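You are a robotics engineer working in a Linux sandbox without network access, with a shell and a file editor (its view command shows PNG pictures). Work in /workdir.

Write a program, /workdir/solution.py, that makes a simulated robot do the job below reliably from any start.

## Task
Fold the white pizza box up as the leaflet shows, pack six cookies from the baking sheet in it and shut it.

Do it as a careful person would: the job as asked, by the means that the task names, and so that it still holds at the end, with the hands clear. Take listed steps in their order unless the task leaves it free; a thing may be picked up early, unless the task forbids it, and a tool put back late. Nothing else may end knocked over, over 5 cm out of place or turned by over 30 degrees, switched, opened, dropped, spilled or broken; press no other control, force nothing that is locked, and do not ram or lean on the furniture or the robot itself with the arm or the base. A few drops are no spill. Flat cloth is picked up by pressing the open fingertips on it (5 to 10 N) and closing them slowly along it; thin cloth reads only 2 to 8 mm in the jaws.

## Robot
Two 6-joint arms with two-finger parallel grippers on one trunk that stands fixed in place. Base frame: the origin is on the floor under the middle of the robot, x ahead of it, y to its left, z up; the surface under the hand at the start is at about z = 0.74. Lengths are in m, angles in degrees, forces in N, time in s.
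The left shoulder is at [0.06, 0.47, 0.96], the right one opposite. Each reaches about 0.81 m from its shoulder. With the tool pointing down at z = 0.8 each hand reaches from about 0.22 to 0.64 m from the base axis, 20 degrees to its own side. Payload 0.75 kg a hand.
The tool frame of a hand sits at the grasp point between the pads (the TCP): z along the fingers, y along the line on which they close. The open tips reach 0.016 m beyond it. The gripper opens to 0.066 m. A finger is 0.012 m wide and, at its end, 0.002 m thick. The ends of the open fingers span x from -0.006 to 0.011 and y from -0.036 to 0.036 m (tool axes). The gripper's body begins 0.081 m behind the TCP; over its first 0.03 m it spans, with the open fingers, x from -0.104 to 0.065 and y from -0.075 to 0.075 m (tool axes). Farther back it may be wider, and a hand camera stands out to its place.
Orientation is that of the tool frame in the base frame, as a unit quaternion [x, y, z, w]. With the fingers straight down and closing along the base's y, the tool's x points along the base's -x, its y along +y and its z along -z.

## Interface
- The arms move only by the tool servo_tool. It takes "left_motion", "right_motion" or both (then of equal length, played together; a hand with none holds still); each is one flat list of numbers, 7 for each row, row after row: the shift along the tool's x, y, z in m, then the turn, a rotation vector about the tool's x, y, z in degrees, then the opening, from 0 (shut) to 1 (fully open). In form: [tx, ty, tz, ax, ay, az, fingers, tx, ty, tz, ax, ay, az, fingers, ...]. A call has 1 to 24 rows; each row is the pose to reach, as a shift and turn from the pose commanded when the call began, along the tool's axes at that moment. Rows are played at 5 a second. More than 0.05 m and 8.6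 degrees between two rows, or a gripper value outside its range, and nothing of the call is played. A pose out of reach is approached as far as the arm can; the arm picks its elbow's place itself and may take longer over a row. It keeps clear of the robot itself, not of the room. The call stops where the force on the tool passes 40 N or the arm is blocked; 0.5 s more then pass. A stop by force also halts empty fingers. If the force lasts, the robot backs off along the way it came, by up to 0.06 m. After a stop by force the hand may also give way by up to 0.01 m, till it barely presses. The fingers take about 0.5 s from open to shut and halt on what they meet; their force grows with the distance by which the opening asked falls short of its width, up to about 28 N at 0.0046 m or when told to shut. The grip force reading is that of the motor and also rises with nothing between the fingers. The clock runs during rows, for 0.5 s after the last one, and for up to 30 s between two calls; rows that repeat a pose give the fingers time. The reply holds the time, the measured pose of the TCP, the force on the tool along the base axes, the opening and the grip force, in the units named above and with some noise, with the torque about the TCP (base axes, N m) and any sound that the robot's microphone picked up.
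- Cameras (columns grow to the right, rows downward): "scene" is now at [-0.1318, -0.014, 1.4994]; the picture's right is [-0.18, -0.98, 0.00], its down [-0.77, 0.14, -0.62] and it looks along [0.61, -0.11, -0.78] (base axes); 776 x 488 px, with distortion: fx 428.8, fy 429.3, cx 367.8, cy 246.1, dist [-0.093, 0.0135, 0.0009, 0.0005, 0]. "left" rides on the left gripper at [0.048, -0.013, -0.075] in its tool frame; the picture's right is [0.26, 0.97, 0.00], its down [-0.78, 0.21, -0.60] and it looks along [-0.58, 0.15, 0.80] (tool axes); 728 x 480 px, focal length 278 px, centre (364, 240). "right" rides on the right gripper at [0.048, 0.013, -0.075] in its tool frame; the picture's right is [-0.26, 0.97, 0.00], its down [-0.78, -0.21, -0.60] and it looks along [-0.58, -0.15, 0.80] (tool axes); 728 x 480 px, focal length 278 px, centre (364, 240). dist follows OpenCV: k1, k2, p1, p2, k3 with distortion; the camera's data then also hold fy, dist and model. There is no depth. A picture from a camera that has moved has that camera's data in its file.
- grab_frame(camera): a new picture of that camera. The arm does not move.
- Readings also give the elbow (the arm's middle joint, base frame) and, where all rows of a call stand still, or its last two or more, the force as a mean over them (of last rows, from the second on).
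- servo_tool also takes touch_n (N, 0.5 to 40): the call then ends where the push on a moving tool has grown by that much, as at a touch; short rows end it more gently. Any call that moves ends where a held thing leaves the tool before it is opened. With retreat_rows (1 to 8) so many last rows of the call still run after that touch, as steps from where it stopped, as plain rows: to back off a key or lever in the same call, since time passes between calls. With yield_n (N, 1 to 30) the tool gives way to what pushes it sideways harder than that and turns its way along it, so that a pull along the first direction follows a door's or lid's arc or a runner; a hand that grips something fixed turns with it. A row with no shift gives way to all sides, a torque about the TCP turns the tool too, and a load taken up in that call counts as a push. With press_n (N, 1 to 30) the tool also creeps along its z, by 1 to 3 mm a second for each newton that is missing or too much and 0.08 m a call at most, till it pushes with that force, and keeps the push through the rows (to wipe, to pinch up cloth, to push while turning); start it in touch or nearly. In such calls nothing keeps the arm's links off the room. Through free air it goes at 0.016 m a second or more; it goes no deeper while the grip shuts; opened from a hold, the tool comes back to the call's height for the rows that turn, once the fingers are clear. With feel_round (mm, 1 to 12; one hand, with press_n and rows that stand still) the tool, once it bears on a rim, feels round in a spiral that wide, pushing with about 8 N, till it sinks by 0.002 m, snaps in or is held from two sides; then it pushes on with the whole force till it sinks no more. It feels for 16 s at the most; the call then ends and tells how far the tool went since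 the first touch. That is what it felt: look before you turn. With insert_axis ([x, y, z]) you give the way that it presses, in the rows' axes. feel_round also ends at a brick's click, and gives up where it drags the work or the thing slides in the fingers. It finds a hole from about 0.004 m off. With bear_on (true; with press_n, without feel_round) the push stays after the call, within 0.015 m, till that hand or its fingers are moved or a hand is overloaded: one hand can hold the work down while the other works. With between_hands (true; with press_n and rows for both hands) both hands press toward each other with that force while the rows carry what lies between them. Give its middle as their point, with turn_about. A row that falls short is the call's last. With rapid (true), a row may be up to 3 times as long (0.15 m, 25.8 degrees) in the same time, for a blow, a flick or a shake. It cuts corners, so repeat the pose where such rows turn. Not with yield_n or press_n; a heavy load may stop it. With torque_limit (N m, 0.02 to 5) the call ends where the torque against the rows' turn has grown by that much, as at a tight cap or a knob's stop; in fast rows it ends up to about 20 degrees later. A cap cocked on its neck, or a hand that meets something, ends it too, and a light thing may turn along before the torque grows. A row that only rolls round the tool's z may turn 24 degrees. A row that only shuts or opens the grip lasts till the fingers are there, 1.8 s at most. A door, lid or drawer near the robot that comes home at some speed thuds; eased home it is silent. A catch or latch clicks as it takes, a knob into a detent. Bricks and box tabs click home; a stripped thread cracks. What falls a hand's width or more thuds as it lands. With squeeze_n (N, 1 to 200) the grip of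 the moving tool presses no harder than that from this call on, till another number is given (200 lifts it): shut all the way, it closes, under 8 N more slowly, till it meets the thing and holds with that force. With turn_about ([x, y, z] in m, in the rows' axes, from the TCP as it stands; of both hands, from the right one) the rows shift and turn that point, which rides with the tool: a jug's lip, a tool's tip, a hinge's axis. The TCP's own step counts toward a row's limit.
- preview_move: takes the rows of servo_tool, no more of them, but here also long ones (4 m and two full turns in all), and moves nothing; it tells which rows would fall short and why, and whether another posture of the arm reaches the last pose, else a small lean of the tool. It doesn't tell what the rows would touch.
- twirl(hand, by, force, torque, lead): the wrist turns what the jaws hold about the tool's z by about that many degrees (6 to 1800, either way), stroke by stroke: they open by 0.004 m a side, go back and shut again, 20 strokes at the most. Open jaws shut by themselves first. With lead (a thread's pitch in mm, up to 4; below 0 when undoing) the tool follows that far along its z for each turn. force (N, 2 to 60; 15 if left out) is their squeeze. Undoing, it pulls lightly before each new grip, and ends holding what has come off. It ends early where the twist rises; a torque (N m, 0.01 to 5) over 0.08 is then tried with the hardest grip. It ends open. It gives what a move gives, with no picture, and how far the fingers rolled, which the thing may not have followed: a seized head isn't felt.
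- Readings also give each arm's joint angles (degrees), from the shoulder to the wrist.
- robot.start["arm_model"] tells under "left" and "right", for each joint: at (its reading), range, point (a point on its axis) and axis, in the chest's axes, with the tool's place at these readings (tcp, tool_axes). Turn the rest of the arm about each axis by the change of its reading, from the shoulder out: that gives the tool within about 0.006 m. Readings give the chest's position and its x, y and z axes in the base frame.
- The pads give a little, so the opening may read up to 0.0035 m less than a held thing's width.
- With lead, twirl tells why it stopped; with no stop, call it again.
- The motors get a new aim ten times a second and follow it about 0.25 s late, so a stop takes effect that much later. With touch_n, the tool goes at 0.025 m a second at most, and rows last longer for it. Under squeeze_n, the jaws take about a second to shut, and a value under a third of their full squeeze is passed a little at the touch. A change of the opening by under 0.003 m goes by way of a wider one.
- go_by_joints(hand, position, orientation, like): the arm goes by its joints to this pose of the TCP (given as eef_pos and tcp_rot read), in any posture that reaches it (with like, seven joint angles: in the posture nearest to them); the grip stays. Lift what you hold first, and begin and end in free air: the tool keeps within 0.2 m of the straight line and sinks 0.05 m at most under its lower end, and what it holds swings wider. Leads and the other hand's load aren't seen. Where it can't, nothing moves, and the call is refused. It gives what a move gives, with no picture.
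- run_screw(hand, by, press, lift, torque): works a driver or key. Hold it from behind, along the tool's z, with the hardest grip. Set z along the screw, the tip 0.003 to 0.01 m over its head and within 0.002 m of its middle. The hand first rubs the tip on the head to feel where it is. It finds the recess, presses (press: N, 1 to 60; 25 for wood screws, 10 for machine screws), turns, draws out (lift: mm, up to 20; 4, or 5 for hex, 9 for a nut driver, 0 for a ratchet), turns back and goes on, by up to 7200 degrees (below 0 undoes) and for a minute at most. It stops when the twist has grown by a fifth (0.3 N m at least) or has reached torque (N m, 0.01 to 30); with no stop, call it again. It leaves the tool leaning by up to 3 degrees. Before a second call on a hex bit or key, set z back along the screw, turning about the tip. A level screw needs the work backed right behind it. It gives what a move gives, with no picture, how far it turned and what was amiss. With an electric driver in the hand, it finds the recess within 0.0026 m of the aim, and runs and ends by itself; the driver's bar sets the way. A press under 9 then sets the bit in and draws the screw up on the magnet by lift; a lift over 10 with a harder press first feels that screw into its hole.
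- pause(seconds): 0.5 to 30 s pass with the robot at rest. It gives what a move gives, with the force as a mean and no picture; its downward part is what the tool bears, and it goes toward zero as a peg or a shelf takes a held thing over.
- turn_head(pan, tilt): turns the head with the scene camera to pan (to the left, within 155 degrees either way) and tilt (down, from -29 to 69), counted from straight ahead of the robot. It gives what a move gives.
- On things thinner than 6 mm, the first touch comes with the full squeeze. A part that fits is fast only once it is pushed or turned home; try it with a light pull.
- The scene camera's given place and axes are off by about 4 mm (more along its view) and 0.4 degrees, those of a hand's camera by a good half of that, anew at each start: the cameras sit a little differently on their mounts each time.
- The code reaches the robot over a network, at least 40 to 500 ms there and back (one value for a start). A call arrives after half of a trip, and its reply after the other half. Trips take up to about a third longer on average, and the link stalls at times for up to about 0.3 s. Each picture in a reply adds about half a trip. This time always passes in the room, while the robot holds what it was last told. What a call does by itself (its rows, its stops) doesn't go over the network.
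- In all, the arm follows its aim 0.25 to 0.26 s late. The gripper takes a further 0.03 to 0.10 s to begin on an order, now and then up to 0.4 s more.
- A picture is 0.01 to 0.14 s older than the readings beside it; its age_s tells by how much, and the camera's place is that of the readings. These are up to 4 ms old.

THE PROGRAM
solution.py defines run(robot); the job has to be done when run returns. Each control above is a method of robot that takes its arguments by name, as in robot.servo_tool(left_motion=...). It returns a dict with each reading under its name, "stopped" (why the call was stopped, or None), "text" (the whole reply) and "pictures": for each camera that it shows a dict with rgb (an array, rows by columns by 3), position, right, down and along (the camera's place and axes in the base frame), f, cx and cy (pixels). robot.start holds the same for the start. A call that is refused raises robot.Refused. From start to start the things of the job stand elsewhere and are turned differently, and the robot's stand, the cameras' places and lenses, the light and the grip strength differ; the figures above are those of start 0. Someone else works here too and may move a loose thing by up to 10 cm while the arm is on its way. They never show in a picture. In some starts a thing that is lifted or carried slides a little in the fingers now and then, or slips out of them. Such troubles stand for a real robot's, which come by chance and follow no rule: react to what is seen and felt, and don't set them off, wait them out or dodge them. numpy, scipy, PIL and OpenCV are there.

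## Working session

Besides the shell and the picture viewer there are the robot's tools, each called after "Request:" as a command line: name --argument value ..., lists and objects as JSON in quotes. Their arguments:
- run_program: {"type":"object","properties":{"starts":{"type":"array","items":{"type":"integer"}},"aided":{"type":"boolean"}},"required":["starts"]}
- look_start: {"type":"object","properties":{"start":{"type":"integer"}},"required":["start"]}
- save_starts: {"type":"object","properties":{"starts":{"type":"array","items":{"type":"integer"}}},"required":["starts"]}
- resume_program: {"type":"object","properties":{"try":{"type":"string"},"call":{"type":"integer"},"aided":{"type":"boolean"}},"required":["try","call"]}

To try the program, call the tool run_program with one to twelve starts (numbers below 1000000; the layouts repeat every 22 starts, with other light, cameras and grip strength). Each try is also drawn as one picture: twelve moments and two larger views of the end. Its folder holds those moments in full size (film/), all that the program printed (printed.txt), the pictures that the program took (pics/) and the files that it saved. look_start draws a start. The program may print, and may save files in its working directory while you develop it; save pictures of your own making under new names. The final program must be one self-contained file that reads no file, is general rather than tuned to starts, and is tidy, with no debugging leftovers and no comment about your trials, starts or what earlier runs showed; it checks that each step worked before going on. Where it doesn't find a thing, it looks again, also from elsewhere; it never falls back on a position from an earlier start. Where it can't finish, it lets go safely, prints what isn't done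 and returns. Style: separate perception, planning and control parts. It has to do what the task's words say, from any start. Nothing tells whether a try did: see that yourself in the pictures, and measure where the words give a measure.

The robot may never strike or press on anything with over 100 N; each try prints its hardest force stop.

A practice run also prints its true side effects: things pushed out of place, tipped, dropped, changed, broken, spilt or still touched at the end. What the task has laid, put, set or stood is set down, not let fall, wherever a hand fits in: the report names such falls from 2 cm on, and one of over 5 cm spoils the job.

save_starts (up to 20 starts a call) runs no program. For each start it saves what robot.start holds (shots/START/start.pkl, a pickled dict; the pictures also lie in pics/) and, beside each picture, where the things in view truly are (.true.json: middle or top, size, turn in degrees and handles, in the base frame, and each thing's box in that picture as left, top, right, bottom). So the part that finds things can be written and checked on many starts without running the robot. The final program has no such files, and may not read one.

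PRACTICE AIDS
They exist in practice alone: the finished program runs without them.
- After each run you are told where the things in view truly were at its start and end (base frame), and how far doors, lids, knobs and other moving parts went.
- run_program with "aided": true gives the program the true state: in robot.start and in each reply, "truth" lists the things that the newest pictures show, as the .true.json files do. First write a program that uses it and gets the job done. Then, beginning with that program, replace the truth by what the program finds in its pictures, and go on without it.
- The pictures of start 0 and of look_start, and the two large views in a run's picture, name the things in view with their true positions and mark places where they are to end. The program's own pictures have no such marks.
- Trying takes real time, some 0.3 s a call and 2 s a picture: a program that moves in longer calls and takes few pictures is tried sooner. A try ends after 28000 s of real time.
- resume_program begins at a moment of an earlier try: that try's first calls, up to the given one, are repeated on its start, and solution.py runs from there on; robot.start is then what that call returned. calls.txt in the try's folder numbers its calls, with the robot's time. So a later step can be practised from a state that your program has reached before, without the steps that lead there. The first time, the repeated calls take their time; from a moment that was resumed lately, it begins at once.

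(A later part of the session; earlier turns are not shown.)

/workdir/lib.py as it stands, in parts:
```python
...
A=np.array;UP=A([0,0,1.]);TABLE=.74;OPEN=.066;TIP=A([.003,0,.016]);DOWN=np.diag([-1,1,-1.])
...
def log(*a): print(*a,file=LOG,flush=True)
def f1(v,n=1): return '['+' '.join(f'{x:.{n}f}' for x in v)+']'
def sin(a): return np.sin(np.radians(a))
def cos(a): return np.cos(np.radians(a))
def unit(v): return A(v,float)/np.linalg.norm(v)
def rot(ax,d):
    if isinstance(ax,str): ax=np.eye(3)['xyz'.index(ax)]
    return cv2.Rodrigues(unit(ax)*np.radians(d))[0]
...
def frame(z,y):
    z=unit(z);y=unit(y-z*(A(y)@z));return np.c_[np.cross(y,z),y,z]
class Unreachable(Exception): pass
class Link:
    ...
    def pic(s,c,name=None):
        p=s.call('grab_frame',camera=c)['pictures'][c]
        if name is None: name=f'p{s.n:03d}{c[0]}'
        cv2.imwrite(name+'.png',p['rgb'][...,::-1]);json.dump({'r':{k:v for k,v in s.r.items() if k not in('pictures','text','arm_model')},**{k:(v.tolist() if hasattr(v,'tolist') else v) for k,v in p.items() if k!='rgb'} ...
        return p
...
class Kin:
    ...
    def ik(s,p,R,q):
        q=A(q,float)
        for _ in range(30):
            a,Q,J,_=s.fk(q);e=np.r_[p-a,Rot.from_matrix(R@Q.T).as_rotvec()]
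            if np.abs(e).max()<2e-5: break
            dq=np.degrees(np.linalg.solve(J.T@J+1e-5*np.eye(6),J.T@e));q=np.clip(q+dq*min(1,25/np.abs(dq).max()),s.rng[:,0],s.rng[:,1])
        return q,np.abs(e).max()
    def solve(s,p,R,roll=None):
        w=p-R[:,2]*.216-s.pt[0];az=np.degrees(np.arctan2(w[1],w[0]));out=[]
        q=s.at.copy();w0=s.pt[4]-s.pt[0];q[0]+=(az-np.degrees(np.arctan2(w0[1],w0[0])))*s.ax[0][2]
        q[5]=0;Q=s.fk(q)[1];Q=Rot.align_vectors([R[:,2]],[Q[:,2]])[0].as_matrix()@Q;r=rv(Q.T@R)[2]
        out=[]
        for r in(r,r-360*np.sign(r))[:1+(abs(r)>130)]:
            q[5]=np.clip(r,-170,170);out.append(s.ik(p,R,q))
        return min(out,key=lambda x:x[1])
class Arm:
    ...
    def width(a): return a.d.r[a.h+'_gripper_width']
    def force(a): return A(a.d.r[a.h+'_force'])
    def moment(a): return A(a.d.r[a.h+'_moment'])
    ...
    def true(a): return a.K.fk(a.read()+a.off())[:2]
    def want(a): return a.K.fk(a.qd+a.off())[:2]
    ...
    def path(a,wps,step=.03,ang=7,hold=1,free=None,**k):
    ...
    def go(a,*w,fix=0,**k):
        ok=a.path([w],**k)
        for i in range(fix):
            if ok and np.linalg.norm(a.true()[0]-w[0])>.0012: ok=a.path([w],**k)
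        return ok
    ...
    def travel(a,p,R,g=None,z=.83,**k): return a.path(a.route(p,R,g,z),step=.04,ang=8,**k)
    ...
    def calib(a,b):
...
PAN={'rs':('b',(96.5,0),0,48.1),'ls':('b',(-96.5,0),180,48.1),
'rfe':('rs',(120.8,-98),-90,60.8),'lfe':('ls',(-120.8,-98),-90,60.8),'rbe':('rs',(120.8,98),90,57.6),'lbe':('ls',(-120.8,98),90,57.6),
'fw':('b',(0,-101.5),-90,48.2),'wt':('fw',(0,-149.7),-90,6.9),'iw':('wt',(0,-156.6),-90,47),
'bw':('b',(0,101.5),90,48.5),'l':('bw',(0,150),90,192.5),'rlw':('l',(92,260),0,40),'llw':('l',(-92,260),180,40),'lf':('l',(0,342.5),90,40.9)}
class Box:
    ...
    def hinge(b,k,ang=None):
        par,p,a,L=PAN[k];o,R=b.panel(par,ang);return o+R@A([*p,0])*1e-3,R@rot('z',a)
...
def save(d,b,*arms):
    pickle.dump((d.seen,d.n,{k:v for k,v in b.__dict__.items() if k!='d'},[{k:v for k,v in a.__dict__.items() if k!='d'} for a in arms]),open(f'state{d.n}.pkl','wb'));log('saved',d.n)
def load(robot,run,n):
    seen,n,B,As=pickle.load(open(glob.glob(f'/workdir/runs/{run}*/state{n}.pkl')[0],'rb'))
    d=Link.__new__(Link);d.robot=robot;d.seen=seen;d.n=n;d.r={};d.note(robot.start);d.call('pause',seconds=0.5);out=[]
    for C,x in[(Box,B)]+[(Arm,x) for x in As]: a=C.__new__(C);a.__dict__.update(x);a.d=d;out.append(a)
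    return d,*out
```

```bash
cd /workdir; for f in runs/03[01]*/log.txt; do echo $f; grep -v calib $f | cut -c1-150; done
```

```text
runs/030_start19/log.txt
ls -3.2 S9 b2 r0.25: sh 0.94 F24 e1.0,0.8 | w 56.4 F[12 3 19] ph 12 mv -6
ls -2.4 S9 b2 r0.25: sh 0.37 F29 e-1.2,0.1 | w 61.0 F[8 2 24] ph 13 mv -0
ls -3.2 S12 b2 r0.25: sh 0.88 F25 e0.6,0.9 | w 57.7 F[9 4 23] ph 13 mv -3
ls -3.2 S9 b5 r0.25: sh 0.60 F24 e1.5,0.6 | w 51.9 F[6 2 22] ph 0 mv -4
STOP stopped in row 3 (right hand): the force on the tool passed its limit at 40 N (the readings are from after the stop); the commanded pose is now t
rs -3.2 S9 b2 r0.25: sh 0.03 F29 e1.2,-0.2 | w 56.5 F[6 1 22] ph 12 mv -3
rs -2.4 S9 b2 r0.25: sh -0.03 F26 e1.6,0.1 | w 56.5 F[6 4 23] ph 11 mv -5
rs -3.2 S12 b2 r0.25: sh -0.05 F33 e2.4,0.3 | w 54.8 F[8 4 27] ph 12 mv -5
rs -3.2 S9 b5 r0.25: sh 0.10 F24 e2.3,0.1 | w 55.5 F[9 6 26] ph 12 mv -5
lf -3.2 S9 b2 r0.25: sh 0.45 F26 e2.2,0.3 | w 55.5 F[1 1 27] ph 14 mv -1
lf -2.4 S9 b2 r0.25: sh 0.02 F26 e-0.5,-0.2 | w 52.1 F[1 -2 24] ph 1 mv -2
lf -3.2 S12 b2 r0.25: sh 0.33 F25 e1.1,0.1 | w 56.1 F[1 -1 28] ph 15 mv -2
lf -3.2 S9 b5 r0.25: sh 0.89 F24 e-0.2,0.5 | w 57.5 F[2 1 25] ph 16 mv 1
llw -3.2 S9 b2 r0.25: sh 0.85 F25 e0.6,0.4 | w 55.2 F[5 -0 23] ph 0 mv -4
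llw -2.4 S9 b2 r0.25: sh 0.51 F26 e-0.6,0.0 | w 53.5 F[-1 -1 25] ph 1 mv -3
llw -3.2 S12 b2 r0.25: sh 0.93 F22 e-1.0,1.0 | w 59.9 F[11 -2 19] ph 17 mv -5
runs/030_start4/log.txt
ls -3.2 S9 b2 r0.25: sh 0.89 F28 e0.5,-0.5 | w 57.2 F[5 3 26] ph 12 mv -2
ls -2.4 S9 b2 r0.25: sh 0.12 F26 e-1.2,-1.1 | w 59.9 F[5 5 22] ph 13 mv -1
ls -3.2 S12 b2 r0.25: sh 0.92 F24 e1.0,-0.4 | w 55.4 F[8 5 21] ph 12 mv -3
ls -3.2 S9 b5 r0.25: sh 0.86 F26 e-0.1,-0.3 | w 51.0 F[5 2 22] ph 0 mv -2
SHORT right hand out of reach, approached as far as the arm can: row 1 (row 1: the arm would meet the robot's body; short by 0.003 m and 0.0 degrees)
rs unreach short
lf -3.2 S9 b2 r0.25: sh 0.94 F21 e0.7,-0.6 | w 55.2 F[4 -2 17] ph 15 mv -9
lf -2.4 S9 b2 r0.25: sh 0.74 F24 e0.7,-1.3 | w 61.1 F[4 -5 21] ph 15 mv -1
lf -3.2 S12 b2 r0.25: sh 0.98 F21 e1.1,-0.8 | w 54.8 F[5 1 16] ph 16 mv -3
lf -3.2 S9 b5 r0.25: sh 1.01 F25 e0.6,-0.7 | w 55.9 F[5 -2 19] ph 16 mv -4
llw -3.2 S9 b2 r0.25: sh 0.86 F23 e-1.2,-1.0 | w 51.4 F[5 1 19] ph 1 mv -6
llw -2.4 S9 b2 r0.25: sh 0.99 F21 e-1.4,-1.7 | w 57.0 F[5 1 20] ph 15 mv -1
llw -3.2 S12 b2 r0.25: sh 1.09 F23 e-0.9,-0.7 | w 51.1 F[6 2 18] ph 2 mv -2
llw -3.2 S9 b5 r0.25: sh 0.88 F23 e-0.4,-1.0 | w 51.2 F[8 1 16] ph 1 mv -7
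```

```bash
cd /workdir; cat dev3.py | cut -c1-220 | head -60; cat rect.py | head -30
```

```text
from dev2 import *
rad=np.radians
def peak_for(rest): return rest/0.6+14
class Flap:
    CAP=42
    def __init__(f,a,b,k,y=0,s=None,L=None,back=0):
        f.a=a;f.b=b;f.k=k;f.L=(L or PAN[k][3])*1e-3;f.y=y;f.d=0.016;f.sync();f.s=s;f.z=None
        if s is None:
            def fn(s): f.s=s;return f.P(0.03,0,.066)
            f.s=choose(a,fn)
    def sync(f): f.a.d.pic(f.a.h,f'p{f.a.d.n:03d}');f.o,f.H=f.b.sync().hinge(f.k);f.ph=f.b.ang[f.k]
    def P(f,z,t,w,dx=0):
        R=f.H@rot('y',-t)@frame([0,0,-1],[f.s,0,0]);return tool(f.o+f.H@A([-f.d-dx,f.y,z+0.0015]),R,w,-f.s)
    def pt(f,ph,r): c,n=np.cos(rad(ph)),np.sin(rad(ph));return f.d+r*c+.0015*n,-.0015+r*n-.0015*c
    def gap(f,ph,t):
        X,Z=f.pt(ph,np.linspace(0,f.L,193));ct,st=np.cos(rad(t)),np.sin(rad(t))
        s=-X*st+Z*ct;u=X*ct+Z*st-np.maximum(0,s-.012)*.12
        return (u[s>=0].max() if (s>=0).any() else u[-1])-.002
    def roll(f,ph,s):
        X,Z=f.pt(ph,f.L);t=np.degrees(np.arctan2(Z,X)-np.arcsin(min(1,s/np.hypot(X,Z))))
        if ph>90+t: X,Z=f.pt(ph,f.L-s);t=np.degrees(np.arctan2(Z,X))
        return t
    def press(f,t,F):
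        a=f.a;Fz=lambda:a.d.r[a.h+'_force'][2];z=-0.001 if f.z is None else f.z+0.001
        a.path([f.P(0.003,t,.066),f.P(z,t,.066)],free=False,hold=0)
        while Fz()<F-2 and z>-0.016:
            z-=np.clip((F-Fz())/3500,0.001,0.003);a.go(*f.P(z,t,.066),free=False,hold=0)
        f.z=z;a.rep(f'press {z:.4f}')
    def stage(f,rest,first=False):
        a=f.a;ph0=f.ph;flat=ph0<4;s0=0 if flat else max(0,f.L*np.sin(rad(ph0))-0.003)
        f.d=0;f.d=min(f.L-0.001,0.0645+max(0,s0-.012)*.12-f.pt(ph0,f.L)[0]-(0 if flat else 0.001));s=min(s0,f.L/2);t0=-2.5 if flat else 0
        if first: travel(a,*f.P(0.015,t0,.066),g=1,z=0.84);f.sync()
        a.go(*f.P(0.006,t0,.066),g=1,fix=1,hold=1)
        f.press(t0,21);z=f.z
        phs=np.arange(ph0,180,1.);ts=np.minimum(f.CAP,[f.roll(p,s) for p in phs]);ts=np.minimum(ts,t0+(phs-ph0)*1.0+(0 if flat else 0.1))
        capped=np.nonzero(ts>=f.CAP)[0]
        top=min(peak_for(rest),178)
        if len(capped) and phs[capped[0]]-f.CAP<55: top=min(top,phs[capped[0]])
        elif len(capped): top=min(top,90+f.CAP+np.degrees(np.arcsin(min(1,(f.d*np.cos(rad(f.CAP))+0.0005)/f.L))))
        ts=ts[phs<=top];phs=phs[phs<=top];stuck=phs-ts<48;n=int(stuck.argmin()) if not stuck.all() else len(phs)
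        log('stage',f.k,f'ph0 {ph0:.0f} d {f.d:.4f} top {top:.0f} stuck to {phs[max(n-1,0)]:.0f}')
        dx=0.003 if n>3 else 0;t,w=t0,.066
        if n>3:
            w=f.gap(ph0,max(t0,0));a.go(*f.P(z,t0,w,dx),g=max(0,f.gap(phs[n-1],ts[n-1])-0.008)/.066,free=False,squeeze_n=8,hold=2);a.rep('sq');dw=np.clip(a.d.r[a.h+'_gripper_width']-w,-.004,.004)
            idx=([1,2,3,5,7] if flat else [2,4])+list(range(10 if flat else 8,n-2,5))+[n-1]
            a.path([f.P(z,ts[i],f.gap(phs[i],ts[i])+dw,dx+0.00003*i) for i in idx if i<n],free=False,hold=0);a.rep('roll');t=ts[n-1];w=f.gap(phs[n-1],t);dx+=0.00003*n
        if n<len(phs):
            wps=[]
            for i in list(range(n+5,len(phs)-3,7))+[len(phs)-1]:
                t=ts[i];w=float(np.clip(f.gap(phs[i],t),0,min(.066,a.d.r[a.h+'_gripper_width'])));wps.append((*f.P(z,t,w,dx),w/.066))
            a.path(wps,free=False,hold=1,squeeze_n=16,ang=7.5);a.rep(f'close w{w:.4f} t{t:.0f}')
        u=np.linspace(0,1,8)[1:];wide=np.minimum(.066,w+(.066-w)*u*1.5+0.003)
        a.path([(*f.P(z*(1-k)+0.0*k,t*(1-k),ww,dx),ww/.066) for k,ww in zip(u,wide)]+[f.P(0.008,0,.066,dx)],hold=1,ang=7.5);f.sync();a.rep('rest')
    def fold(f,rest,tol=3):
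        for i in range(6):
            if f.ph>=rest-tol: break
            f.stage(rest,i==0)
        f.a.go(*f.P(0.07,0,.066),hold=0)
def grip(a,p,R,depth=0.012,g=0.5):
    """pinch an edge whose middle is p"""
import cv2,json,numpy as np,sys
def cam(f):
    c=json.load(open(f+'.json')); c['img']=cv2.imread(f+'.png'); return c
def proj(c,P):
    R=np.array([c['right'],c['down'],c['along']]); q=(P-np.array(c['position']))@R.T
    x,y=q[...,0]/q[...,2],q[...,1]/q[...,2]
    if 'dist' in c:
        k1,k2,p1,p2,k3=c['dist'];r2=x*x+y*y;s=1+k1*r2+k2*r2*r2+k3*r2**3
        x,y=x*s+2*p1*x*y+p2*(r2+2*x*x),y*s+p1*(r2+2*y*y)+2*p2*x*y
    return np.stack([c['f']*x+c['cx'],c.get('fy',c['f'])*y+c['cy']],-1)
def rect(c,ctr,yaw,s=2000,z=0.743,yr=(-0.23,0.41),xr=(-0.17,0.17)):
    a=np.radians(yaw);ex=np.array([np.cos(a),np.sin(a),0]);ey=np.array([-np.sin(a),np.cos(a),0])
    Y,X=np.meshgrid(np.arange(yr[0],yr[1],1/s),np.arange(xr[0],xr[1],1/s))
    P=np.array([ctr[0],ctr[1],z])+X[...,None]*ex+Y[...,None]*ey
    uv=proj(c,P).astype(np.float32)
    return cv2.remap(c['img'],uv[...,0],uv[...,1],cv2.INTER_CUBIC)
if __name__=='__main__':
    ims=[rect(cam('runs/003_start0/pics/'+f),(0.443,-0.223),-161.2) for f in ['014_scene','000_right']]
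    cv2.imwrite('v/a.png',np.vstack(ims))
```

```bash
cd /workdir; cat > skills.py <<'E'
from lib import *
def peak_for(rest): return rest/.6+14
def strain(a,poses):
    q,e=a.K.solve(*poses[0][:2]);c=0
    for w in poses:
        q,e=a.K.ik(w[0],w[1],q)
        c=max(c,e*1e5+max(0,abs(q[5])-140)+max(0,q[3]-118)*0+max(0,q[4]-120)*5+max(0,32-q[2])*3+abs(q[5])*.02)
    return c
def best(a,fn,options,tag=''):
    out=[(strain(a,fn(o))+i*.7,i,o) for i,o in enumerate(options)];c,i,o=min(out)
    if c-i*.7>12: log('STRAIN',tag,round(c),o)
    return o
def lean(a,p,t,R):
    u=unit([*(p-a.K.pt[0])[:2],0]);return rot(np.cross(u,UP),t)@R
def park(a):
    s=1 if a.h=='left' else -1;p=A([.27,s*.40,.95]);a.travel(p,rot('z',-s*45)@DOWN,z=.9,hold=0)
class Flap:
    N=20
    def __init__(f,a,b,k,ys=(0,.02,-.02,.04,-.04,.06,-.06),cap=42):
        f.a=a;f.b=b;f.k=k;f.L=PAN[k][3]*1e-3+.0035*(k=='iw');f.d=.016;f.z=0;f.t0=-2.6;f.cap=cap;f.locate()
        def fn(o): f.y,f.s=o;return[f.P(0,.066,.03),f.P(0,.066),f.P(20,.06),f.P(36,.05)]
        f.y,f.s=best(a,fn,[(y,s) for y in ys for s in(1,-1)],k)
        def ok(t):
            q,e=a.K.solve(*f.P(t,.05));return e<1e-4 and q[4]<123 and q[2]>30
        while f.cap>20 and not(ok(f.cap) and ok(f.cap/2)): f.cap-=2
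    def locate(f):
        b=f.b;f.o,f.H=b.hinge(f.k);f.ph=b.ang[f.k]
        if f.k=='iw': f.o,f.H=b.hinge('wt');f.o=f.o+f.H[:,0]*.0035;f.ph+=b.ang['wt']
    def sync(f): f.a.d.pic(f.a.h);f.b.sync();f.locate()
    def P(f,t,w,z=0,dx=0):
        R=f.H@rot('y',-t)@frame([0,0,-1],[f.s,0,0]);return f.o+f.H@A([-f.d-dx,f.y,f.z+z+.0015+.002*max(0,sin(t))])+R[:,1]*f.s*(w/2+.001),R
    def W(f,t,w,g=None,N=None,dx=0,z=0): return(*f.P(t,w,z,dx),w if g is None else g,f.N if N is None else N,-f.s*(w/2+.002))
    def pt(f,ph,r): return f.d+r*cos(ph)+.0015*sin(ph),-.0015+r*sin(ph)-.0015*cos(ph)
    def gap(f,ph,t):
        X,Z=f.pt(ph,np.linspace(0,f.L,193));s=-X*sin(t)+Z*cos(t);u=X*cos(t)+Z*sin(t)-np.maximum(0,s-.012)*.12
        return(u[s>=0].max() if(s>=0).any() else u[-1])-.002
    def roll(f,ph,s):
        X,Z=f.pt(ph,f.L);t=np.degrees(np.arctan2(Z,X)-np.arcsin(min(1,s/np.hypot(X,Z))))
        if ph>90+t: X,Z=f.pt(ph,f.L-s);t=np.degrees(np.arctan2(Z,X))
        return t
    def share(f):
        a=f.a;R=a.true()[1];F=a.force();M=a.moment()-np.cross(R@TIP,F);return .5+f.s*(M@np.cross(R[:,1],UP))/max(F[2],5)/.068
    def rep(f,tag): f.a.rep(tag,f.H)
    def settle(f):
        p,R=f.a.true();w=f.a.width();t=np.degrees(np.arcsin(R[2,1]*f.s));f.z=np.clip((p-R[:,1]*f.s*(w/2+.001))[2]-f.o[2]-.0015,-.003,.003)
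    def leave(f,t,dx):
        a=f.a;w=a.width();m=int(max(t/7,(OPEN-w)/.007))+1;u=np.arange(1,m+1)/m
        if a.F>0: a.path([f.W(t*(1-k),w+(OPEN-w)*min(1,k*1.2),N=10,dx=dx*(1-k)) for k in u]+[f.W(0,OPEN,N=0,z=.008)])
        if a.F==0 and abs(a.true()[0][2]-f.P(0,OPEN,.008)[0][2])>.004: a.go(*f.P(t,w,.006),OPEN);a.go(*f.P(0,OPEN,.008))
        f.sync();f.rep('rest')
    def stage(f,rest,S=9):
        a=f.a;ph0=f.ph;flat=ph0<3;t=f.t0 if ph0<6 else -1.;f.d=0;X,Z=f.pt(ph0,f.L);s0=max(0,Z-X*sin(t))
        f.d=min(f.L+.003,.064+max(0,s0-.012)*.12-X-.001)
        a.go(*f.P(t,OPEN,.005),OPEN,fix=1);a.go(*f.W(t,OPEN),hold=2);shs=[f.share()]
        if flat:
            for i in range(4):
                if .1<shs[-1]<.55: break
                t+=np.clip((shs[-1]-.3)*1.1,-.45,.6);a.go(*f.W(t,OPEN),hold=1);shs.append(f.share())
            f.t0=t
        if shs[-1]<.6 and a.force()[2]>12: f.settle()
        t0=t;X,Z=f.pt(ph0,f.L);s0=0 if flat else max(0,Z*cos(t)-X*sin(t));s=min(s0,f.L/2)
        phs=np.arange(ph0,180,1.);ts=np.minimum(f.cap,[f.roll(p,s) for p in phs]);ts=np.clip(ts,t0,t0+(phs-ph0)*1.)
        top=min(peak_for(rest)+14*(f.k=='iw'),174);capped=np.nonzero(ts>=f.cap)[0];n=int(np.argmax(phs-ts>=47)) if(phs-ts>=47).any() else len(phs)
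        if len(capped) and capped[0]+2<n: top=min(top,phs[capped[0]])
        free=90+ts+np.degrees(np.arcsin(np.minimum(1,(f.d*cos(ts)+.001)/f.L)))
        top=min(top,phs[np.argmax(phs>=free-3)] if f.d<f.L and(phs>=free-3).any() else 180)
        if f.d<.03: top=min(top,90+f.cap+5)
        ts=ts[phs<=top];phs=phs[phs<=top];n=min(n,len(phs))
        log('stage',f.k,f'y{f.y} s{f.s} ph0 {ph0:.0f} d {f.d*1e3:.1f} z {f.z*1e3:.1f} t{t:.1f} sh{f1(shs,2)} F{a.force()[2]:.0f} cap {f.cap} top {top:.0f} stuck {phs[max(n-1,0)]:.0f}')
        dx=.002 if n>3 else 0;w=OPEN;ok=True
        if n>3:
            w=f.gap(ph0,max(t0,0));g=f.gap(phs[n-1],ts[n-1])-.012;rise=[t0,t0]+(list(np.arange(t0+.25,t0+2.1,.25))+[t0+3,t0+4.5,t0+6.5] if flat else[t0]);t=rise[-1]
            ok=a.path([f.W(t,w,g,dx=dx) for t in rise],squeeze_n=S,hold=0);dw=a.width()-w
            if not ok or dw<-.009: log('lost',round(dw,4));return f.leave(max(t,0),dx)
            dw=np.clip(dw,-.005,.003);idx=[i for i in[3,6]+list(range(11,n-2,6))+[n-1] if i<n and ts[i]>t]
            ok=a.path([f.W(ts[i],f.gap(phs[i],ts[i])+dw,g,dx=dx) for i in idx],hold=0);t=ts[n-1];w=f.gap(phs[n-1],t)
        if ok and n<len(phs):
            wps=[];w0=min(OPEN,a.width())
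            for i in list(range(n+5,len(phs)-3,7))+[len(phs)-1]:
                t=ts[i];w=float(np.clip(f.gap(phs[i],t),0,w0));wps.append(f.W(t,w,dx=dx))
            ok=a.path(wps,hold=2,squeeze_n=16)
        f.sync();f.rep(f'top t{t:.0f} w{w*1e3:.1f}');f.leave(t,dx)
    def fold(f,rest,tol=4,most=7):
        f.a.travel(*f.P(0,OPEN,.02),OPEN);f.sync()
        for i in range(most):
            if f.ph>=rest-tol: break
            f.stage(rest)
        f.a.go(*f.P(0,OPEN,.07),hold=0)
        if f.ph<rest-tol-8: raise Unreachable('not folded')
def pinch(a,p,R,depth=.018,g=.04,S=200):
    a.travel(p-R[:,2]*.015,R,g);a.go(p+R[:,2]*depth,R,g,fix=1);a.go(p+R[:,2]*depth,R,0,squeeze_n=S,hold=3);a.rep('pinch')
def unpinch(a,back=.035,g=.045):
    p,R=a.want();a.path([(p,R,g),(p,R,g),(p-R[:,2]*back,R,g)],hold=0)
def carry(a,b,k,o,yaw):
    def grip(o_,B_,y,s):
        h,H=b.hinge(k);D=B_@b.B.T;h=o_+D@(h-b.o);H=D@H@rot('y',-b.ang[k]);return h+H@A([.048,y,0]),H@frame([-1,0,0],[0,0,s])
    B1=rot('z',yaw);y,s=best(a,lambda x:[grip(b.o,b.B,*x),grip(o,B1,*x)],[(y,s) for y in(0,.03,-.03,.06,-.06) for s in(1,-1)],'carry')
    p,R=grip(b.o,b.B,y,s);pinch(a,p,R);p1,R1=grip(o,B1,y,s);a.go(p1+R1[:,2]*.018+UP*.001,R1,step=.012,ang=3);unpinch(a);a.d.pic(a.h);b.sync();a.rep('carried')
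def pin(a,b,x,y,yaw,N=15,t0=0):
    p=b.W(x,y,1.5);fn=lambda t:[(p+UP*.08,lean(a,p,t,b.B@rot('z',yaw)@DOWN)),(p,lean(a,p,t,b.B@rot('z',yaw)@DOWN))]
    R=fn(best(a,fn,range(t0,46,5),'pin'))[0][1];a.travel(p+UP*.008,R,0);a.go(p+UP*.001,R,0,N,0,hold=1);a.rep('pin')
def unpin(a):
    p,R=a.want();a.path([(p+UP*.003,R,0,0),(p+UP*.08,R)],hold=0)
def ear(a,b,k,peak=160,r=.038):
    side=PAN[k][0]
    def fn(o):
        t,yaw=o;out=[];h,H=b.hinge(k,{side:min(90,b.ang[side])});R=lean(a,h,t,b.B@rot('z',yaw)@DOWN)
        for e in np.linspace(b.ang[k]-14,peak,10):
            E=H@rot('y',-e);n=E[:,2];up=-R[:,2]*.02;clear=.0015+max(abs(n@R[:,1])*.011+abs(n@R[:,0])*.0065+n@up,abs(n@R[:,1])*.002+abs(n@R[:,0])*.0055)
            p=h+E[:,0]*r-n*clear;p[2]=TABLE+.027;out.append((p,R,0))
        return out
    o=best(a,fn,[(t,yaw) for t in range(0,36,5) for yaw in((0,180) if k[1]=='b' else(180,0))],k);w=fn(o)
    a.travel(w[0][0]+UP*.035,w[0][1],0);a.path(w,step=.012,hold=2);a.d.pic(a.h);a.rep(f'ear {o}')
    a.path(w[-2:3:-1]+[(w[4][0]+UP*.045,w[4][1])],hold=0);a.d.pic(a.h);b.sync();a.rep('ear rest')
def begin(robot):
    d=Link(robot);b=Box(d);a=Arm(d,'right');l=Arm(d,'left');a.calib(b)
    for x,y,yaw,t in[(20,-60,0,0),(-50,20,70,20),(40,60,-60,0)]:
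        a.travel(b.W(x,y,110),rot('z',yaw)@rot('x',t)@DOWN);a.calib(b)
    park(a)
    for x,y,yaw,t0 in[(30,-190,-90,0),(0,-120,-40,25),(50,-150,-140,10)]:
        p=b.W(x,y,120);fn=lambda t:[(p,lean(l,p,t,rot('z',yaw)@DOWN))];l.travel(*fn(best(l,fn,range(t0,50,5)))[0]);l.calib(b)
    park(l)
    return d,b,a,l
E
cat > solution.py <<'E'
import sys; sys.path.insert(0,'/workdir')
from skills import *
def run(robot):
    d,b,a,l=begin(robot);save(d,b,a,l)
    Flap(a,b,'ls').fold(88);save(d,b,a,l)
    carry(a,b,'ls',A([.40,b.o[1],b.o[2]]),180)
    Flap(a,b,'rs').fold(88);save(d,b,a,l)
    pin(l,b,30,-128,90)
    ear(a,b,'lbe');ear(a,b,'rbe');unpin(l);save(d,b,a,l)
E
```

```text
(no output)
```

Request:
run_program --starts '[4,17]' --aided true

```text
start 4: the program crashed; ended at 139 s after 81 calls; force stops 0; side effects: none; picture: runs/031_start4/film.png
truly, at the start (base frame, m): white pizza box middle [0.381, -0.119, 0.741], turned 179.0 degrees; cookie middle [0.47, 0.293, 0.753], turned -70.0 degrees; white pizza box inside top [0.381, -0.121, 0.743], turned 179.0 degrees; cookie middle [0.306, 0.292, 0.753], turned 90.0 degrees; cookie middle [0.307, 0.212, 0.753], turned 140.0 degrees; cookie middle [0.388, 0.293, 0.753], turned -170.0 degrees; cookie middle [0.471, 0.213, 0.753], turned -20.0 degrees; cookie middle [0.389, 0.213, 0.753], turned -120.0 degrees; stand pillar middle [0.466, 0.402, 0.789], turned -90.0 degrees; stand pillar middle [0.518, 0.402, 0.789], turned -90.0 degrees; baking sheet middle [0.389, 0.253, 0.742], turned -90.0 degrees; wafer roll middle [0.566, 0.402, 0.783], turned -90.0 degrees; pink ice cream ball middle [0.476, 0.49, 0.771], turned -20.0 degrees; wafer roll middle [0.602, 0.402, 0.783], turned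 -90.0 degrees; purple ice cream ball middle [0.546, 0.49, 0.771], turned 120.0 degrees; white pizza box right front ear middle [0.263, 0.011, 0.741], turned to -0.0 degrees (shut 90.0, open 0.0)
truly, at the end (base frame, m): white pizza box middle [0.389, -0.118, 0.741], turned 178.0 degrees; cookie middle [0.47, 0.293, 0.753], turned -70.0 degrees; white pizza box inside top [0.389, -0.12, 0.743], turned 178.0 degrees; cookie middle [0.306, 0.292, 0.753], turned 90.0 degrees; cookie middle [0.307, 0.212, 0.753], turned 140.0 degrees; cookie middle [0.388, 0.293, 0.753], turned -170.0 degrees; cookie middle [0.471, 0.213, 0.753], turned -20.0 degrees; cookie middle [0.389, 0.213, 0.753], turned -120.0 degrees; white pizza box left side middle [0.509, -0.123, 0.742], turned to 0.1 degrees (shut 90.0, open 0.0); white pizza box left front ear middle [0.514, 0.005, 0.742], turned to 0.0 degrees (shut 90.0, open 0.0); box leaflet middle [0.66, -0.076, 0.873], turned -92.0 degrees; white pizza box left back ear middle [0.505, -0.248, 0.742], turned to 0.2 degrees (shut 90.0, open 0.0); white pizza box front wall middle [0.393, 0.007, 0.742], turned to 0.1 degrees (shut 90.0, open 0.0); white pizza box back wall middle [0.384, -0.244, 0.742], turned to 0.1 degrees (shut 90.0, open 0.0); white pizza box wall top middle [0.394, 0.035, 0.742], turned to -0.0 degrees (shut 90.0, open 0.0); white pizza box inner wall middle [0.395, 0.062, 0.742], turned to -0.0 degrees (shut 90.0, open 0.0)
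truly, parts that move: white pizza box right front ear turns from 90 (shut) to 0 (open) degrees: -0 at the start, -0 to -0 on the way, -0 at the end; white pizza box front wall turns from 90 (shut) to 0 (open) degrees: -0 at the start, -0 to 0.2 on the way, 0.1 at the end; white pizza box wall top turns from 90 (shut) to 0 (open) degrees: -0 at the start, -0 to -0 on the way, -0 at the end; white pizza box right side turns from 90 (shut) to 0 (open) degrees: 0 at the start, 0 to 0 on the way, 0 at the end; white pizza box inner wall turns from 90 (shut) to 0 (open) degrees: 0 at the start, 0 to 0 on the way, -0 at the end; white pizza box left side turns from 90 (shut) to 0 (open) degrees: 0 at the start, 0 to 9.3 on the way, 0.1 at the end; white pizza box left front ear turns from 90 (shut) to 0 (open) degrees: -0 at the start, -0 to -0 on the way, 0 at the end; white pizza box back wall turns from 90 (shut) to 0 (open) degrees: -0 at the start, -0 to 0.1 on the way, 0.1 at the end
Traceback (most recent call last):
  File "solution.py", line 5, in run
    Flap(a,b,'ls').fold(88);save(d,b,a,l)
    ~~~~~~~~~~~~~~~~~~~^^^^
  File "/workdir/skills.py", line 89, in fold
    if f.ph<rest-tol-8: raise Unreachable('not folded')
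                        ^^^^^^^^^^^^^^^^^^^^^^^^^^^^^^^
lib.Unreachable: not folded

start 17: the program crashed; ended at 133 s after 83 calls; force stops 1, the hardest at 40 N; side effects: none; picture: runs/031_start17/film.png
truly, at the start (base frame, m): white pizza box middle [0.361, -0.142, 0.741], turned 168.0 degrees; cookie middle [0.332, 0.128, 0.753], turned 124.0 degrees; white pizza box inside top [0.361, -0.144, 0.743], turned 168.0 degrees; cookie middle [0.392, 0.225, 0.753], turned 74.0 degrees; cookie middle [0.313, 0.205, 0.753], turned 174.0 degrees; cookie middle [0.491, 0.167, 0.753], turned -76.0 degrees; cookie middle [0.472, 0.245, 0.753], turned -26.0 degrees; cookie middle [0.411, 0.147, 0.753], turned 24.0 degrees; stand pillar middle [0.466, 0.352, 0.789], turned -90.0 degrees; stand pillar middle [0.518, 0.352, 0.789], turned -90.0 degrees; baking sheet middle [0.402, 0.186, 0.742], turned 104.0 degrees; pink ice cream ball middle [0.476, 0.44, 0.771], turned -20.0 degrees; wafer roll middle [0.566, 0.352, 0.783], turned -90.0 degrees; purple ice cream ball middle [0.546, 0.44, 0.771], turned 120.0 degrees; wafer roll middle [0.602, 0.352, 0.783], turned -90.0 degrees; white pizza box right front ear middle [0.269, 0.007, 0.741], turned to -0.0 degrees (shut 90.0, open 0.0)
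truly, at the end (base frame, m): white pizza box middle [0.366, -0.144, 0.741], turned 168.0 degrees; cookie middle [0.332, 0.128, 0.753], turned 124.0 degrees; white pizza box inside top [0.366, -0.146, 0.743], turned 168.0 degrees; cookie middle [0.392, 0.225, 0.753], turned 74.0 degrees; cookie middle [0.313, 0.205, 0.753], turned 174.0 degrees; cookie middle [0.491, 0.167, 0.753], turned -76.0 degrees; cookie middle [0.472, 0.245, 0.753], turned -26.0 degrees; cookie middle [0.411, 0.147, 0.753], turned 24.0 degrees; white pizza box left side middle [0.484, -0.169, 0.742], turned to 0.1 degrees (shut 90.0, open 0.0); white pizza box left front ear middle [0.51, -0.045, 0.742], turned to 0.2 degrees (shut 90.0, open 0.0); white pizza box left back ear middle [0.458, -0.292, 0.742], turned to 0.3 degrees (shut 90.0, open 0.0); box leaflet middle [0.646, -0.145, 0.873], turned -90.0 degrees; white pizza box front wall middle [0.392, -0.021, 0.742], turned to 0.1 degrees (shut 90.0, open 0.0); white pizza box back wall middle [0.34, -0.267, 0.742], turned to 0.0 degrees (shut 90.0, open 0.0); white pizza box wall top middle [0.398, 0.006, 0.742], turned to -0.0 degrees (shut 90.0, open 0.0); white pizza box inner wall middle [0.403, 0.032, 0.742], turned to -0.0 degrees (shut 90.0, open 0.0)
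truly, parts that move: white pizza box right front ear turns from 90 (shut) to 0 (open) degrees: -0 at the start, -0 to -0 on the way, -0 at the end; white pizza box front wall turns from 90 (shut) to 0 (open) degrees: -0 at the start, -0 to 0.1 on the way, 0.1 at the end; white pizza box wall top turns from 90 (shut) to 0 (open) degrees: -0 at the start, -0 to -0 on the way, -0 at the end; white pizza box right side turns from 90 (shut) to 0 (open) degrees: 0 at the start, 0 to 0 on the way, 0 at the end; white pizza box inner wall turns from 90 (shut) to 0 (open) degrees: 0 at the start, 0 to 0 on the way, -0 at the end; white pizza box left side turns from 90 (shut) to 0 (open) degrees: 0 at the start, -0.1 to 9.8 on the way, 0.1 at the end; white pizza box left front ear turns from 90 (shut) to 0 (open) degrees: -0 at the start, -0 to 0.2 on the way, 0.2 at the end; white pizza box back wall turns from 90 (shut) to 0 (open) degrees: -0 at the start, -0 to 0.1 on the way, 0 at the end
Traceback (most recent call last):
  File "solution.py", line 5, in run
    Flap(a,b,'ls').fold(88);save(d,b,a,l)
    ~~~~~~~~~~~~~~~~~~~^^^^
  File "/workdir/skills.py", line 89, in fold
    if f.ph<rest-tol-8: raise Unreachable('not folded')
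                        ^^^^^^^^^^^^^^^^^^^^^^^^^^^^^^^
lib.Unreachable: not folded
```

```bash
cd /workdir; for f in runs/031*/log.txt; do echo $f; cat $f | cut -c1-150; done
```

```text
runs/031_start17/log.txt
calib right 261 0.19 [-0.0 0.5 -2.5 -1.0 2.3 -0.7 -0.1 0.2 -0.2 -0.0 -0.0 -0.0]
calib right 99 0.08 [0.3 -0.9 0.3 -1.4 0.8 -0.7 -0.8 2.1 -2.0 0.1 0.0 -0.0]
calib right 107 0.13 [0.3 -0.2 -0.5 -1.5 0.9 -0.8 0.9 -0.1 -2.7 0.2 -0.0 -0.0]
calib right 109 0.09 [0.4 -0.2 -0.5 -1.5 0.9 -0.8 1.1 -0.7 -2.8 0.1 -0.0 -0.0]
calib left 183 0.18 [-1.2 -0.3 0.6 2.2 0.1 1.5 0.0 -0.0 0.0 -0.0 -0.0 -0.0]
calib left 89 0.09 [-0.9 -0.3 0.3 2.1 0.3 2.0 1.4 0.6 -0.4 0.1 0.1 0.0]
calib left 153 0.14 [-0.9 -0.1 -0.0 2.3 0.5 1.9 2.0 1.1 -0.1 -0.0 0.1 0.0]
saved 15
STOP stopped in row 3 (right hand): the force on the tool passed its limit at 40 N (the readings are from after the stop); the commanded pose is now t
stage ls y0 s-1 ph0 0 d 14.9 z 3.0 t-2.2 sh[1.09 0.09 0.12] F19 cap 42 top 58 stuck 58
25 top t42 w54.7 r e [-3.1 -1.7 -5.5] [0.0 0.4 -0.5] F [2 3 8] w 43.8 0 box[364 -142 741] 168
29 rest r e [1.3 -3.8 -0.4] [0.1 0.1 -0.3] F [-4 -4 1] w 66.0 0 box[364 -143 741] 168
stage ls y0 s-1 ph0 0 d 14.9 z 3.0 t-1.8 sh[0.72 0.42] F31 cap 42 top 58 stuck 58
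36 top t42 w54.7 r e [0.5 -1.5 -3.9] [-0.0 0.2 -0.4] F [0 1 18] w 41.0 0 box[365 -143 741] 168
38 rest r e [-0.5 -1.1 -0.3] [-0.1 0.2 0.1] F [0 0 -3] w 66.0 0 box[364 -143 741] 168
stage ls y0 s-1 ph0 0 d 14.9 z 3.0 t-1.8 sh[0.22] F30 cap 42 top 58 stuck 58
44 top t42 w54.8 r e [-2.0 -1.5 -4.8] [-0.3 0.2 -0.4] F [1 1 18] w 45.5 0 box[365 -143 741] 168
46 rest r e [0.1 1.9 0.9] [0.1 0.2 -0.3] F [1 -0 -2] w 66.0 0 box[365 -143 741] 168
stage ls y0 s-1 ph0 0 d 14.9 z 3.0 t-2.2 sh[-0.05 0.11] F25 cap 42 top 58 stuck 58
53 top t42 w54.7 r e [-2.2 -2.4 -6.1] [0.0 0.4 -0.1] F [-0 1 16] w 42.2 0 box[367 -143 741] 168
55 rest r e [-0.0 -5.1 -3.0] [-0.1 0.1 -0.0] F [1 -0 -4] w 66.2 0 box[366 -143 741] 168
stage ls y0 s-1 ph0 0 d 14.9 z 3.0 t-1.6 sh[0.57 0.56 0.11] F30 cap 42 top 57 stuck 57
63 top t42 w54.8 r e [-1.3 -1.4 -6.0] [-0.4 0.5 -0.3] F [0 1 17] w 41.5 0 box[367 -143 741] 168
65 rest r e [0.3 0.8 -1.2] [-0.3 0.2 0.0] F [1 2 -3] w 65.8 0 box[367 -143 741] 168
stage ls y0 s-1 ph0 0 d 14.9 z 3.0 t-2.0 sh[-0.11 0.14] F22 cap 42 top 58 stuck 58
72 top t42 w54.8 r e [-2.9 -2.6 -6.3] [-0.3 0.3 -0.2] F [1 4 14] w 41.0 0 box[368 -143 741] 168
74 rest r e [2.0 1.5 2.4] [0.4 -0.3 0.4] F [2 0 -1] w 66.1 0 box[367 -143 741] 168
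stage ls y0 s-1 ph0 0 d 14.9 z 3.0 t-2.0 sh[0.47] F23 cap 42 top 58 stuck 58
80 top t42 w54.7 r e [-3.5 -3.0 -6.2] [-0.4 0.7 -0.3] F [4 4 11] w 41.9 0 box[368 -144 741] 168
82 rest r e [2.0 -1.3 3.3] [-0.2 0.1 0.0] F [-0 0 -4] w 66.0 0 box[366 -144 741] 168
runs/031_start4/log.txt
calib right 240 0.14 [-1.2 -0.0 0.1 0.2 1.2 3.3 0.0 0.0 -0.0 0.0 -0.0 0.0]
calib right 84 0.11 [-1.0 -0.4 0.9 0.0 0.8 3.6 -0.4 0.6 -0.5 -0.0 0.0 0.0]
calib right 107 0.1 [-0.6 -0.0 0.4 -0.1 0.7 3.9 -1.7 -2.0 -0.7 0.0 -0.1 -0.1]
calib right 110 0.07 [-0.6 -0.1 0.5 -0.2 0.6 3.9 -1.6 -2.0 -0.1 0.0 -0.1 -0.0]
calib left 220 0.24 [0.6 0.0 -0.3 -2.6 1.2 1.7 -0.1 -0.0 -0.0 0.0 0.0 0.0]
calib left 101 0.1 [0.9 0.1 -0.6 -2.8 1.5 2.2 1.3 0.2 -0.2 0.0 0.1 0.0]
calib left 187 0.14 [0.8 0.3 -0.8 -2.8 1.5 2.1 1.7 -0.3 -0.3 0.0 0.1 0.1]
saved 15
stage ls y0 s-1 ph0 0 d 14.9 z -0.8 t-2.6 sh[0.49] F25 cap 42 top 58 stuck 58
23 top t42 w54.7 r e [-3.9 0.9 -5.4] [0.0 0.6 0.0] F [3 3 17] w 40.7 0 box[382 -119 741] 179
25 rest r e [1.5 -0.7 1.3] [0.2 -0.1 0.1] F [6 4 -2] w 65.6 0 box[381 -120 741] 179
stage ls y0 s-1 ph0 0 d 14.9 z -0.8 t-2.2 sh[0.62 0.16] F28 cap 42 top 58 stuck 58
32 top t42 w54.7 r e [-3.7 0.2 -5.2] [-0.0 0.4 -0.2] F [0 1 19] w 40.7 0 box[382 -119 741] 179
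34 rest r e [0.2 -0.7 0.3] [0.2 -0.2 0.1] F [-1 1 -2] w 66.0 0 box[381 -119 741] 179
stage ls y0 s-1 ph0 0 d 14.9 z -0.9 t-2.5 sh[-0.10 1.06 -0.11 0.32] F23 cap 42 top 58 stuck 58
43 top t42 w54.7 r e [-3.1 -0.5 -5.3] [-0.5 0.6 -0.4] F [-1 1 21] w 41.0 0 box[383 -119 741] 178
45 rest r e [1.7 -3.3 -1.2] [-0.3 0.1 -0.1] F [4 4 -3] w 65.8 0 box[383 -119 741] 178
stage ls y0 s-1 ph0 0 d 14.9 z -0.9 t-1.9 sh[0.91 0.21] F30 cap 42 top 58 stuck 58
52 top t42 w54.7 r e [-4.5 -0.2 -5.9] [0.1 0.9 -0.1] F [1 2 17] w 40.6 0 box[384 -119 741] 178
56 rest r e [-3.5 -2.8 -7.2] [-0.5 0.3 0.2] F [-6 -6 1] w 65.9 0 box[386 -119 741] 178
stage ls y0 s-1 ph0 0 d 14.9 z -0.8 t-1.9 sh[0.10] F27 cap 42 top 58 stuck 58
61 top t42 w54.7 r e [-5.0 1.4 -4.7] [-0.7 0.2 0.1] F [-4 -1 23] w 44.5 0 box[386 -119 741] 178
63 rest r e [1.7 2.1 3.4] [0.2 -0.2 -0.2] F [6 5 -2] w 65.6 0 box[387 -119 741] 178
stage ls y0 s-1 ph0 0 d 14.9 z -0.8 t-2.4 sh[-0.09 0.14] F25 cap 42 top 58 stuck 58
70 top t42 w54.7 r e [-4.0 -0.7 -5.5] [0.3 0.6 -0.2] F [-0 1 18] w 40.4 0 box[388 -118 741] 178
72 rest r e [2.7 -2.6 0.5] [0.5 -0.1 -0.0] F [0 1 -2] w 65.8 0 box[388 -118 741] 178
stage ls y0 s-1 ph0 0 d 14.9 z -0.9 t-2.4 sh[0.35] F26 cap 42 top 58 stuck 58
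78 top t42 w54.7 r e [-6.2 0.9 -5.5] [-0.4 0.5 0.1] F [-3 1 20] w 41.7 0 box[389 -118 741] 178
80 rest r e [1.1 -0.7 2.0] [0.1 -0.4 -0.1] F [2 1 -2] w 65.7 0 box[389 -118 741] 178
```

```bash
cd /workdir; cat > solution.py <<'E'
import sys; sys.path.insert(0,'/workdir')
from skills import *
def attempt(f,S,dx,rows,g=.04):
    a=f.a;f.z=0;f.d=.0149;t=f.t0
    a.go(*f.P(t,OPEN,.005),OPEN,fix=1);a.go(*f.W(t,OPEN),hold=2);shs=[f.share()]
    for i in range(4):
        if .1<shs[-1]<.55: break
        t+=np.clip((shs[-1]-.3)*.7,-.3,.4);a.go(*f.W(t,OPEN),hold=1);shs.append(f.share())
    f.t0=t;w=.061;out=f'S{S} b{dx*1e3:.0f} t{t:.1f} sh{shs[-1]:.2f}'
    for i,ts in enumerate([[t,t]]+[list(np.arange(t+.25,t+2.1,.25))]+rows):
        ok=a.path([f.W(x,w,g,dx=dx) for x in ts],squeeze_n=S,hold=0)
        if i>0: f.sync()
        e=f.H.T@(a.true()[0]-a.last[0])*1e3
        out+=f" | w{a.width()*1e3:.1f} g{a.d.r['right_grip_force']:.0f} e{e[0]:.1f},{e[2]:.1f} F{(f.H.T@a.force())[0]:.0f}"+(f' ph{f.ph:.1f}' if i else '')
        if not ok: break
    w1=a.width()
    if ok: a.path([f.W(2,w1,g,dx=0,N=12),f.W(1,w1,g,N=0,z=.001),f.W(1,OPEN,N=0,z=.008)])
    else: a.go(*f.P(0,OPEN,.01),OPEN)
    f.sync();log(out)
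def run(robot):
    d,b,a,l=load(robot,'031_start4',15)
    f=Flap(a,b,'ls');a.travel(*f.P(0,OPEN,.02),OPEN);f.sync()
    for v in[(9,.002,[[1,2,3,4,5,6,7]]),(9,.002,[[3,7]]),(14,.002,[[3,7]]),(14,.002,[[1,2,3,4,5,6,7]]),(9,.005,[[3,7]]),(14,.005,[[3,7]]),(9,.002,[[3,7]],.052),(9,.002,[[3,7]],0),(18,.003,[[3,7]])]:
        attempt(f,*v)
E
```

```text
(no output)
```

Request:
resume_program --try "031_start4" --call 15 --aided true

```text
start 4: the program ran to its end; ended at 151 s after 104 calls; force stops 0; side effects: none; picture: runs/032_start4/film.png
truly, at the start (base frame, m): white pizza box middle [0.381, -0.119, 0.741], turned 179.0 degrees; cookie middle [0.47, 0.293, 0.753], turned -70.0 degrees; white pizza box inside top [0.381, -0.121, 0.743], turned 179.0 degrees; cookie middle [0.306, 0.292, 0.753], turned 90.0 degrees; cookie middle [0.307, 0.212, 0.753], turned 140.0 degrees; cookie middle [0.388, 0.293, 0.753], turned -170.0 degrees; cookie middle [0.471, 0.213, 0.753], turned -20.0 degrees; cookie middle [0.389, 0.213, 0.753], turned -120.0 degrees; stand pillar middle [0.466, 0.402, 0.789], turned -90.0 degrees; stand pillar middle [0.518, 0.402, 0.789], turned -90.0 degrees; baking sheet middle [0.389, 0.253, 0.742], turned -90.0 degrees; wafer roll middle [0.566, 0.402, 0.783], turned -90.0 degrees; pink ice cream ball middle [0.476, 0.49, 0.771], turned -20.0 degrees; wafer roll middle [0.602, 0.402, 0.783], turned -90.0 degrees; purple ice cream ball middle [0.546, 0.49, 0.771], turned 120.0 degrees; white pizza box right front ear middle [0.263, 0.011, 0.741], turned to -0.0 degrees (shut 90.0, open 0.0)
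truly, at the end (base frame, m): white pizza box middle [0.375, -0.12, 0.741], turned 179.0 degrees; cookie middle [0.47, 0.293, 0.753], turned -70.0 degrees; white pizza box inside top [0.375, -0.122, 0.743], turned 179.0 degrees; cookie middle [0.306, 0.292, 0.753], turned 90.0 degrees; cookie middle [0.307, 0.212, 0.753], turned 140.0 degrees; cookie middle [0.388, 0.293, 0.753], turned -170.0 degrees; cookie middle [0.471, 0.213, 0.753], turned -20.0 degrees; cookie middle [0.389, 0.213, 0.753], turned -120.0 degrees; white pizza box left side middle [0.495, -0.121, 0.742], turned to 0.3 degrees (shut 90.0, open 0.0); white pizza box left front ear middle [0.496, 0.006, 0.742], turned to 0.0 degrees (shut 90.0, open 0.0); white pizza box left back ear middle [0.494, -0.246, 0.742], turned to 0.2 degrees (shut 90.0, open 0.0); box leaflet middle [0.66, -0.076, 0.873], turned -92.0 degrees; white pizza box front wall middle [0.376, 0.006, 0.742], turned to 0.1 degrees (shut 90.0, open 0.0); white pizza box back wall middle [0.373, -0.246, 0.741], turned to 0.0 degrees (shut 90.0, open 0.0); white pizza box wall top middle [0.376, 0.033, 0.742], turned to -0.0 degrees (shut 90.0, open 0.0); white pizza box inner wall middle [0.376, 0.06, 0.742], turned to -0.0 degrees (shut 90.0, open 0.0)
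truly, parts that move: white pizza box right front ear turns from 90 (shut) to 0 (open) degrees: -0 at the start, -0 to -0 on the way, -0 at the end; white pizza box front wall turns from 90 (shut) to 0 (open) degrees: -0 at the start, -0 to 0.2 on the way, 0.1 at the end; white pizza box wall top turns from 90 (shut) to 0 (open) degrees: -0 at the start, -0 to -0 on the way, -0 at the end; white pizza box right side turns from 90 (shut) to 0 (open) degrees: 0 at the start, 0 to 0 on the way, 0 at the end; white pizza box inner wall turns from 90 (shut) to 0 (open) degrees: 0 at the start, 0 to 0 on the way, -0 at the end; white pizza box left side turns from 90 (shut) to 0 (open) degrees: 0 at the start, 0 to 13.7 on the way, 0.3 at the end; white pizza box left front ear turns from 90 (shut) to 0 (open) degrees: -0 at the start, -0 to -0 on the way, 0 at the end; white pizza box back wall turns from 90 (shut) to 0 (open) degrees: -0 at the start, -0 to 0.1 on the way, 0 at the end
```

```bash
cd /workdir; for f in runs/032*/log.txt; do echo $f; cat $f | cut -c1-190; done
```

```text
runs/032_start4/log.txt
S9 b2 t-2.5 sh0.42 | w61.4 g8 e2.0,-0.6 F7 | w61.4 g7 e2.0,-0.4 F7 ph2.7 | w61.1 g8 e1.3,-0.8 F4 ph12.1
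S9 b2 t-2.6 sh0.30 | w61.8 g8 e2.1,-0.7 F7 | w61.4 g7 e1.8,-0.5 F7 ph3.1 | w60.9 g7 e1.1,-1.0 F5 ph13.0
S14 b2 t-2.2 sh0.28 | w60.8 g14 e2.7,-0.4 F6 | w60.7 g14 e2.6,-0.7 F4 ph3.5 | w60.3 g13 e1.7,-1.2 F1 ph12.2
S14 b2 t-2.0 sh0.23 | w62.1 g14 e2.3,-0.8 F6 | w62.1 g13 e2.8,-0.7 F4 ph3.6 | w61.5 g14 e1.0,-1.1 F2 ph12.6
S9 b5 t-2.3 sh0.12 | w61.3 g8 e4.6,-0.1 F9 | w61.3 g7 e4.6,-0.6 F6 ph4.0 | w60.6 g7 e4.2,-0.5 F5 ph13.2
S14 b5 t-2.3 sh0.23 | w62.4 g13 e5.1,-0.4 F6 | w62.3 g13 e4.9,-0.2 F7 ph4.3 | w61.8 g13 e3.6,-0.4 F5 ph13.7
S9 b2 t-2.5 sh0.22 | w61.2 g8 e2.3,-0.6 F5 | w61.1 g7 e2.3,-0.8 F6 ph2.4 | w52.4 g1 e-2.5,-1.4 F-5 ph0.1
S9 b2 t-2.7 sh0.41 | w60.8 g7 e2.7,-0.2 F6 | w60.9 g7 e2.4,-0.1 F2 ph3.0 | w60.3 g7 e1.3,-1.0 F4 ph12.3
S18 b3 t-2.5 sh0.52 | w60.5 g16 e4.7,-0.3 F7 | w60.6 g16 e4.6,-0.4 F7 ph3.3 | w59.9 g15 e2.4,-0.9 F4 ph12.6
```

```bash
cd /workdir; sed -n 17,26p runs/031_start4/calls.txt | cut -c1-700; ls runs/031_start4 | head -20
```

```text
17 39.0 s grab_frame
18 40.1 s servo_tool
19 41.2 s servo_tool
20 42.5 s servo_tool
21 46.3 s servo_tool
22 48.9 s servo_tool
23 49.1 s grab_frame
24 51.6 s servo_tool
25 51.8 s grab_frame
26 53.0 s servo_tool
calls.txt
film
film.png
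log.txt
p001r.json
p001r.png
p003r.json
p003r.png
p005r.json
p005r.png
p007r.json
p007r.png
p010l.json
p010l.png
p012l.json
p012l.png
p014l.json
p014l.png
p017r.json
p017r.png
```

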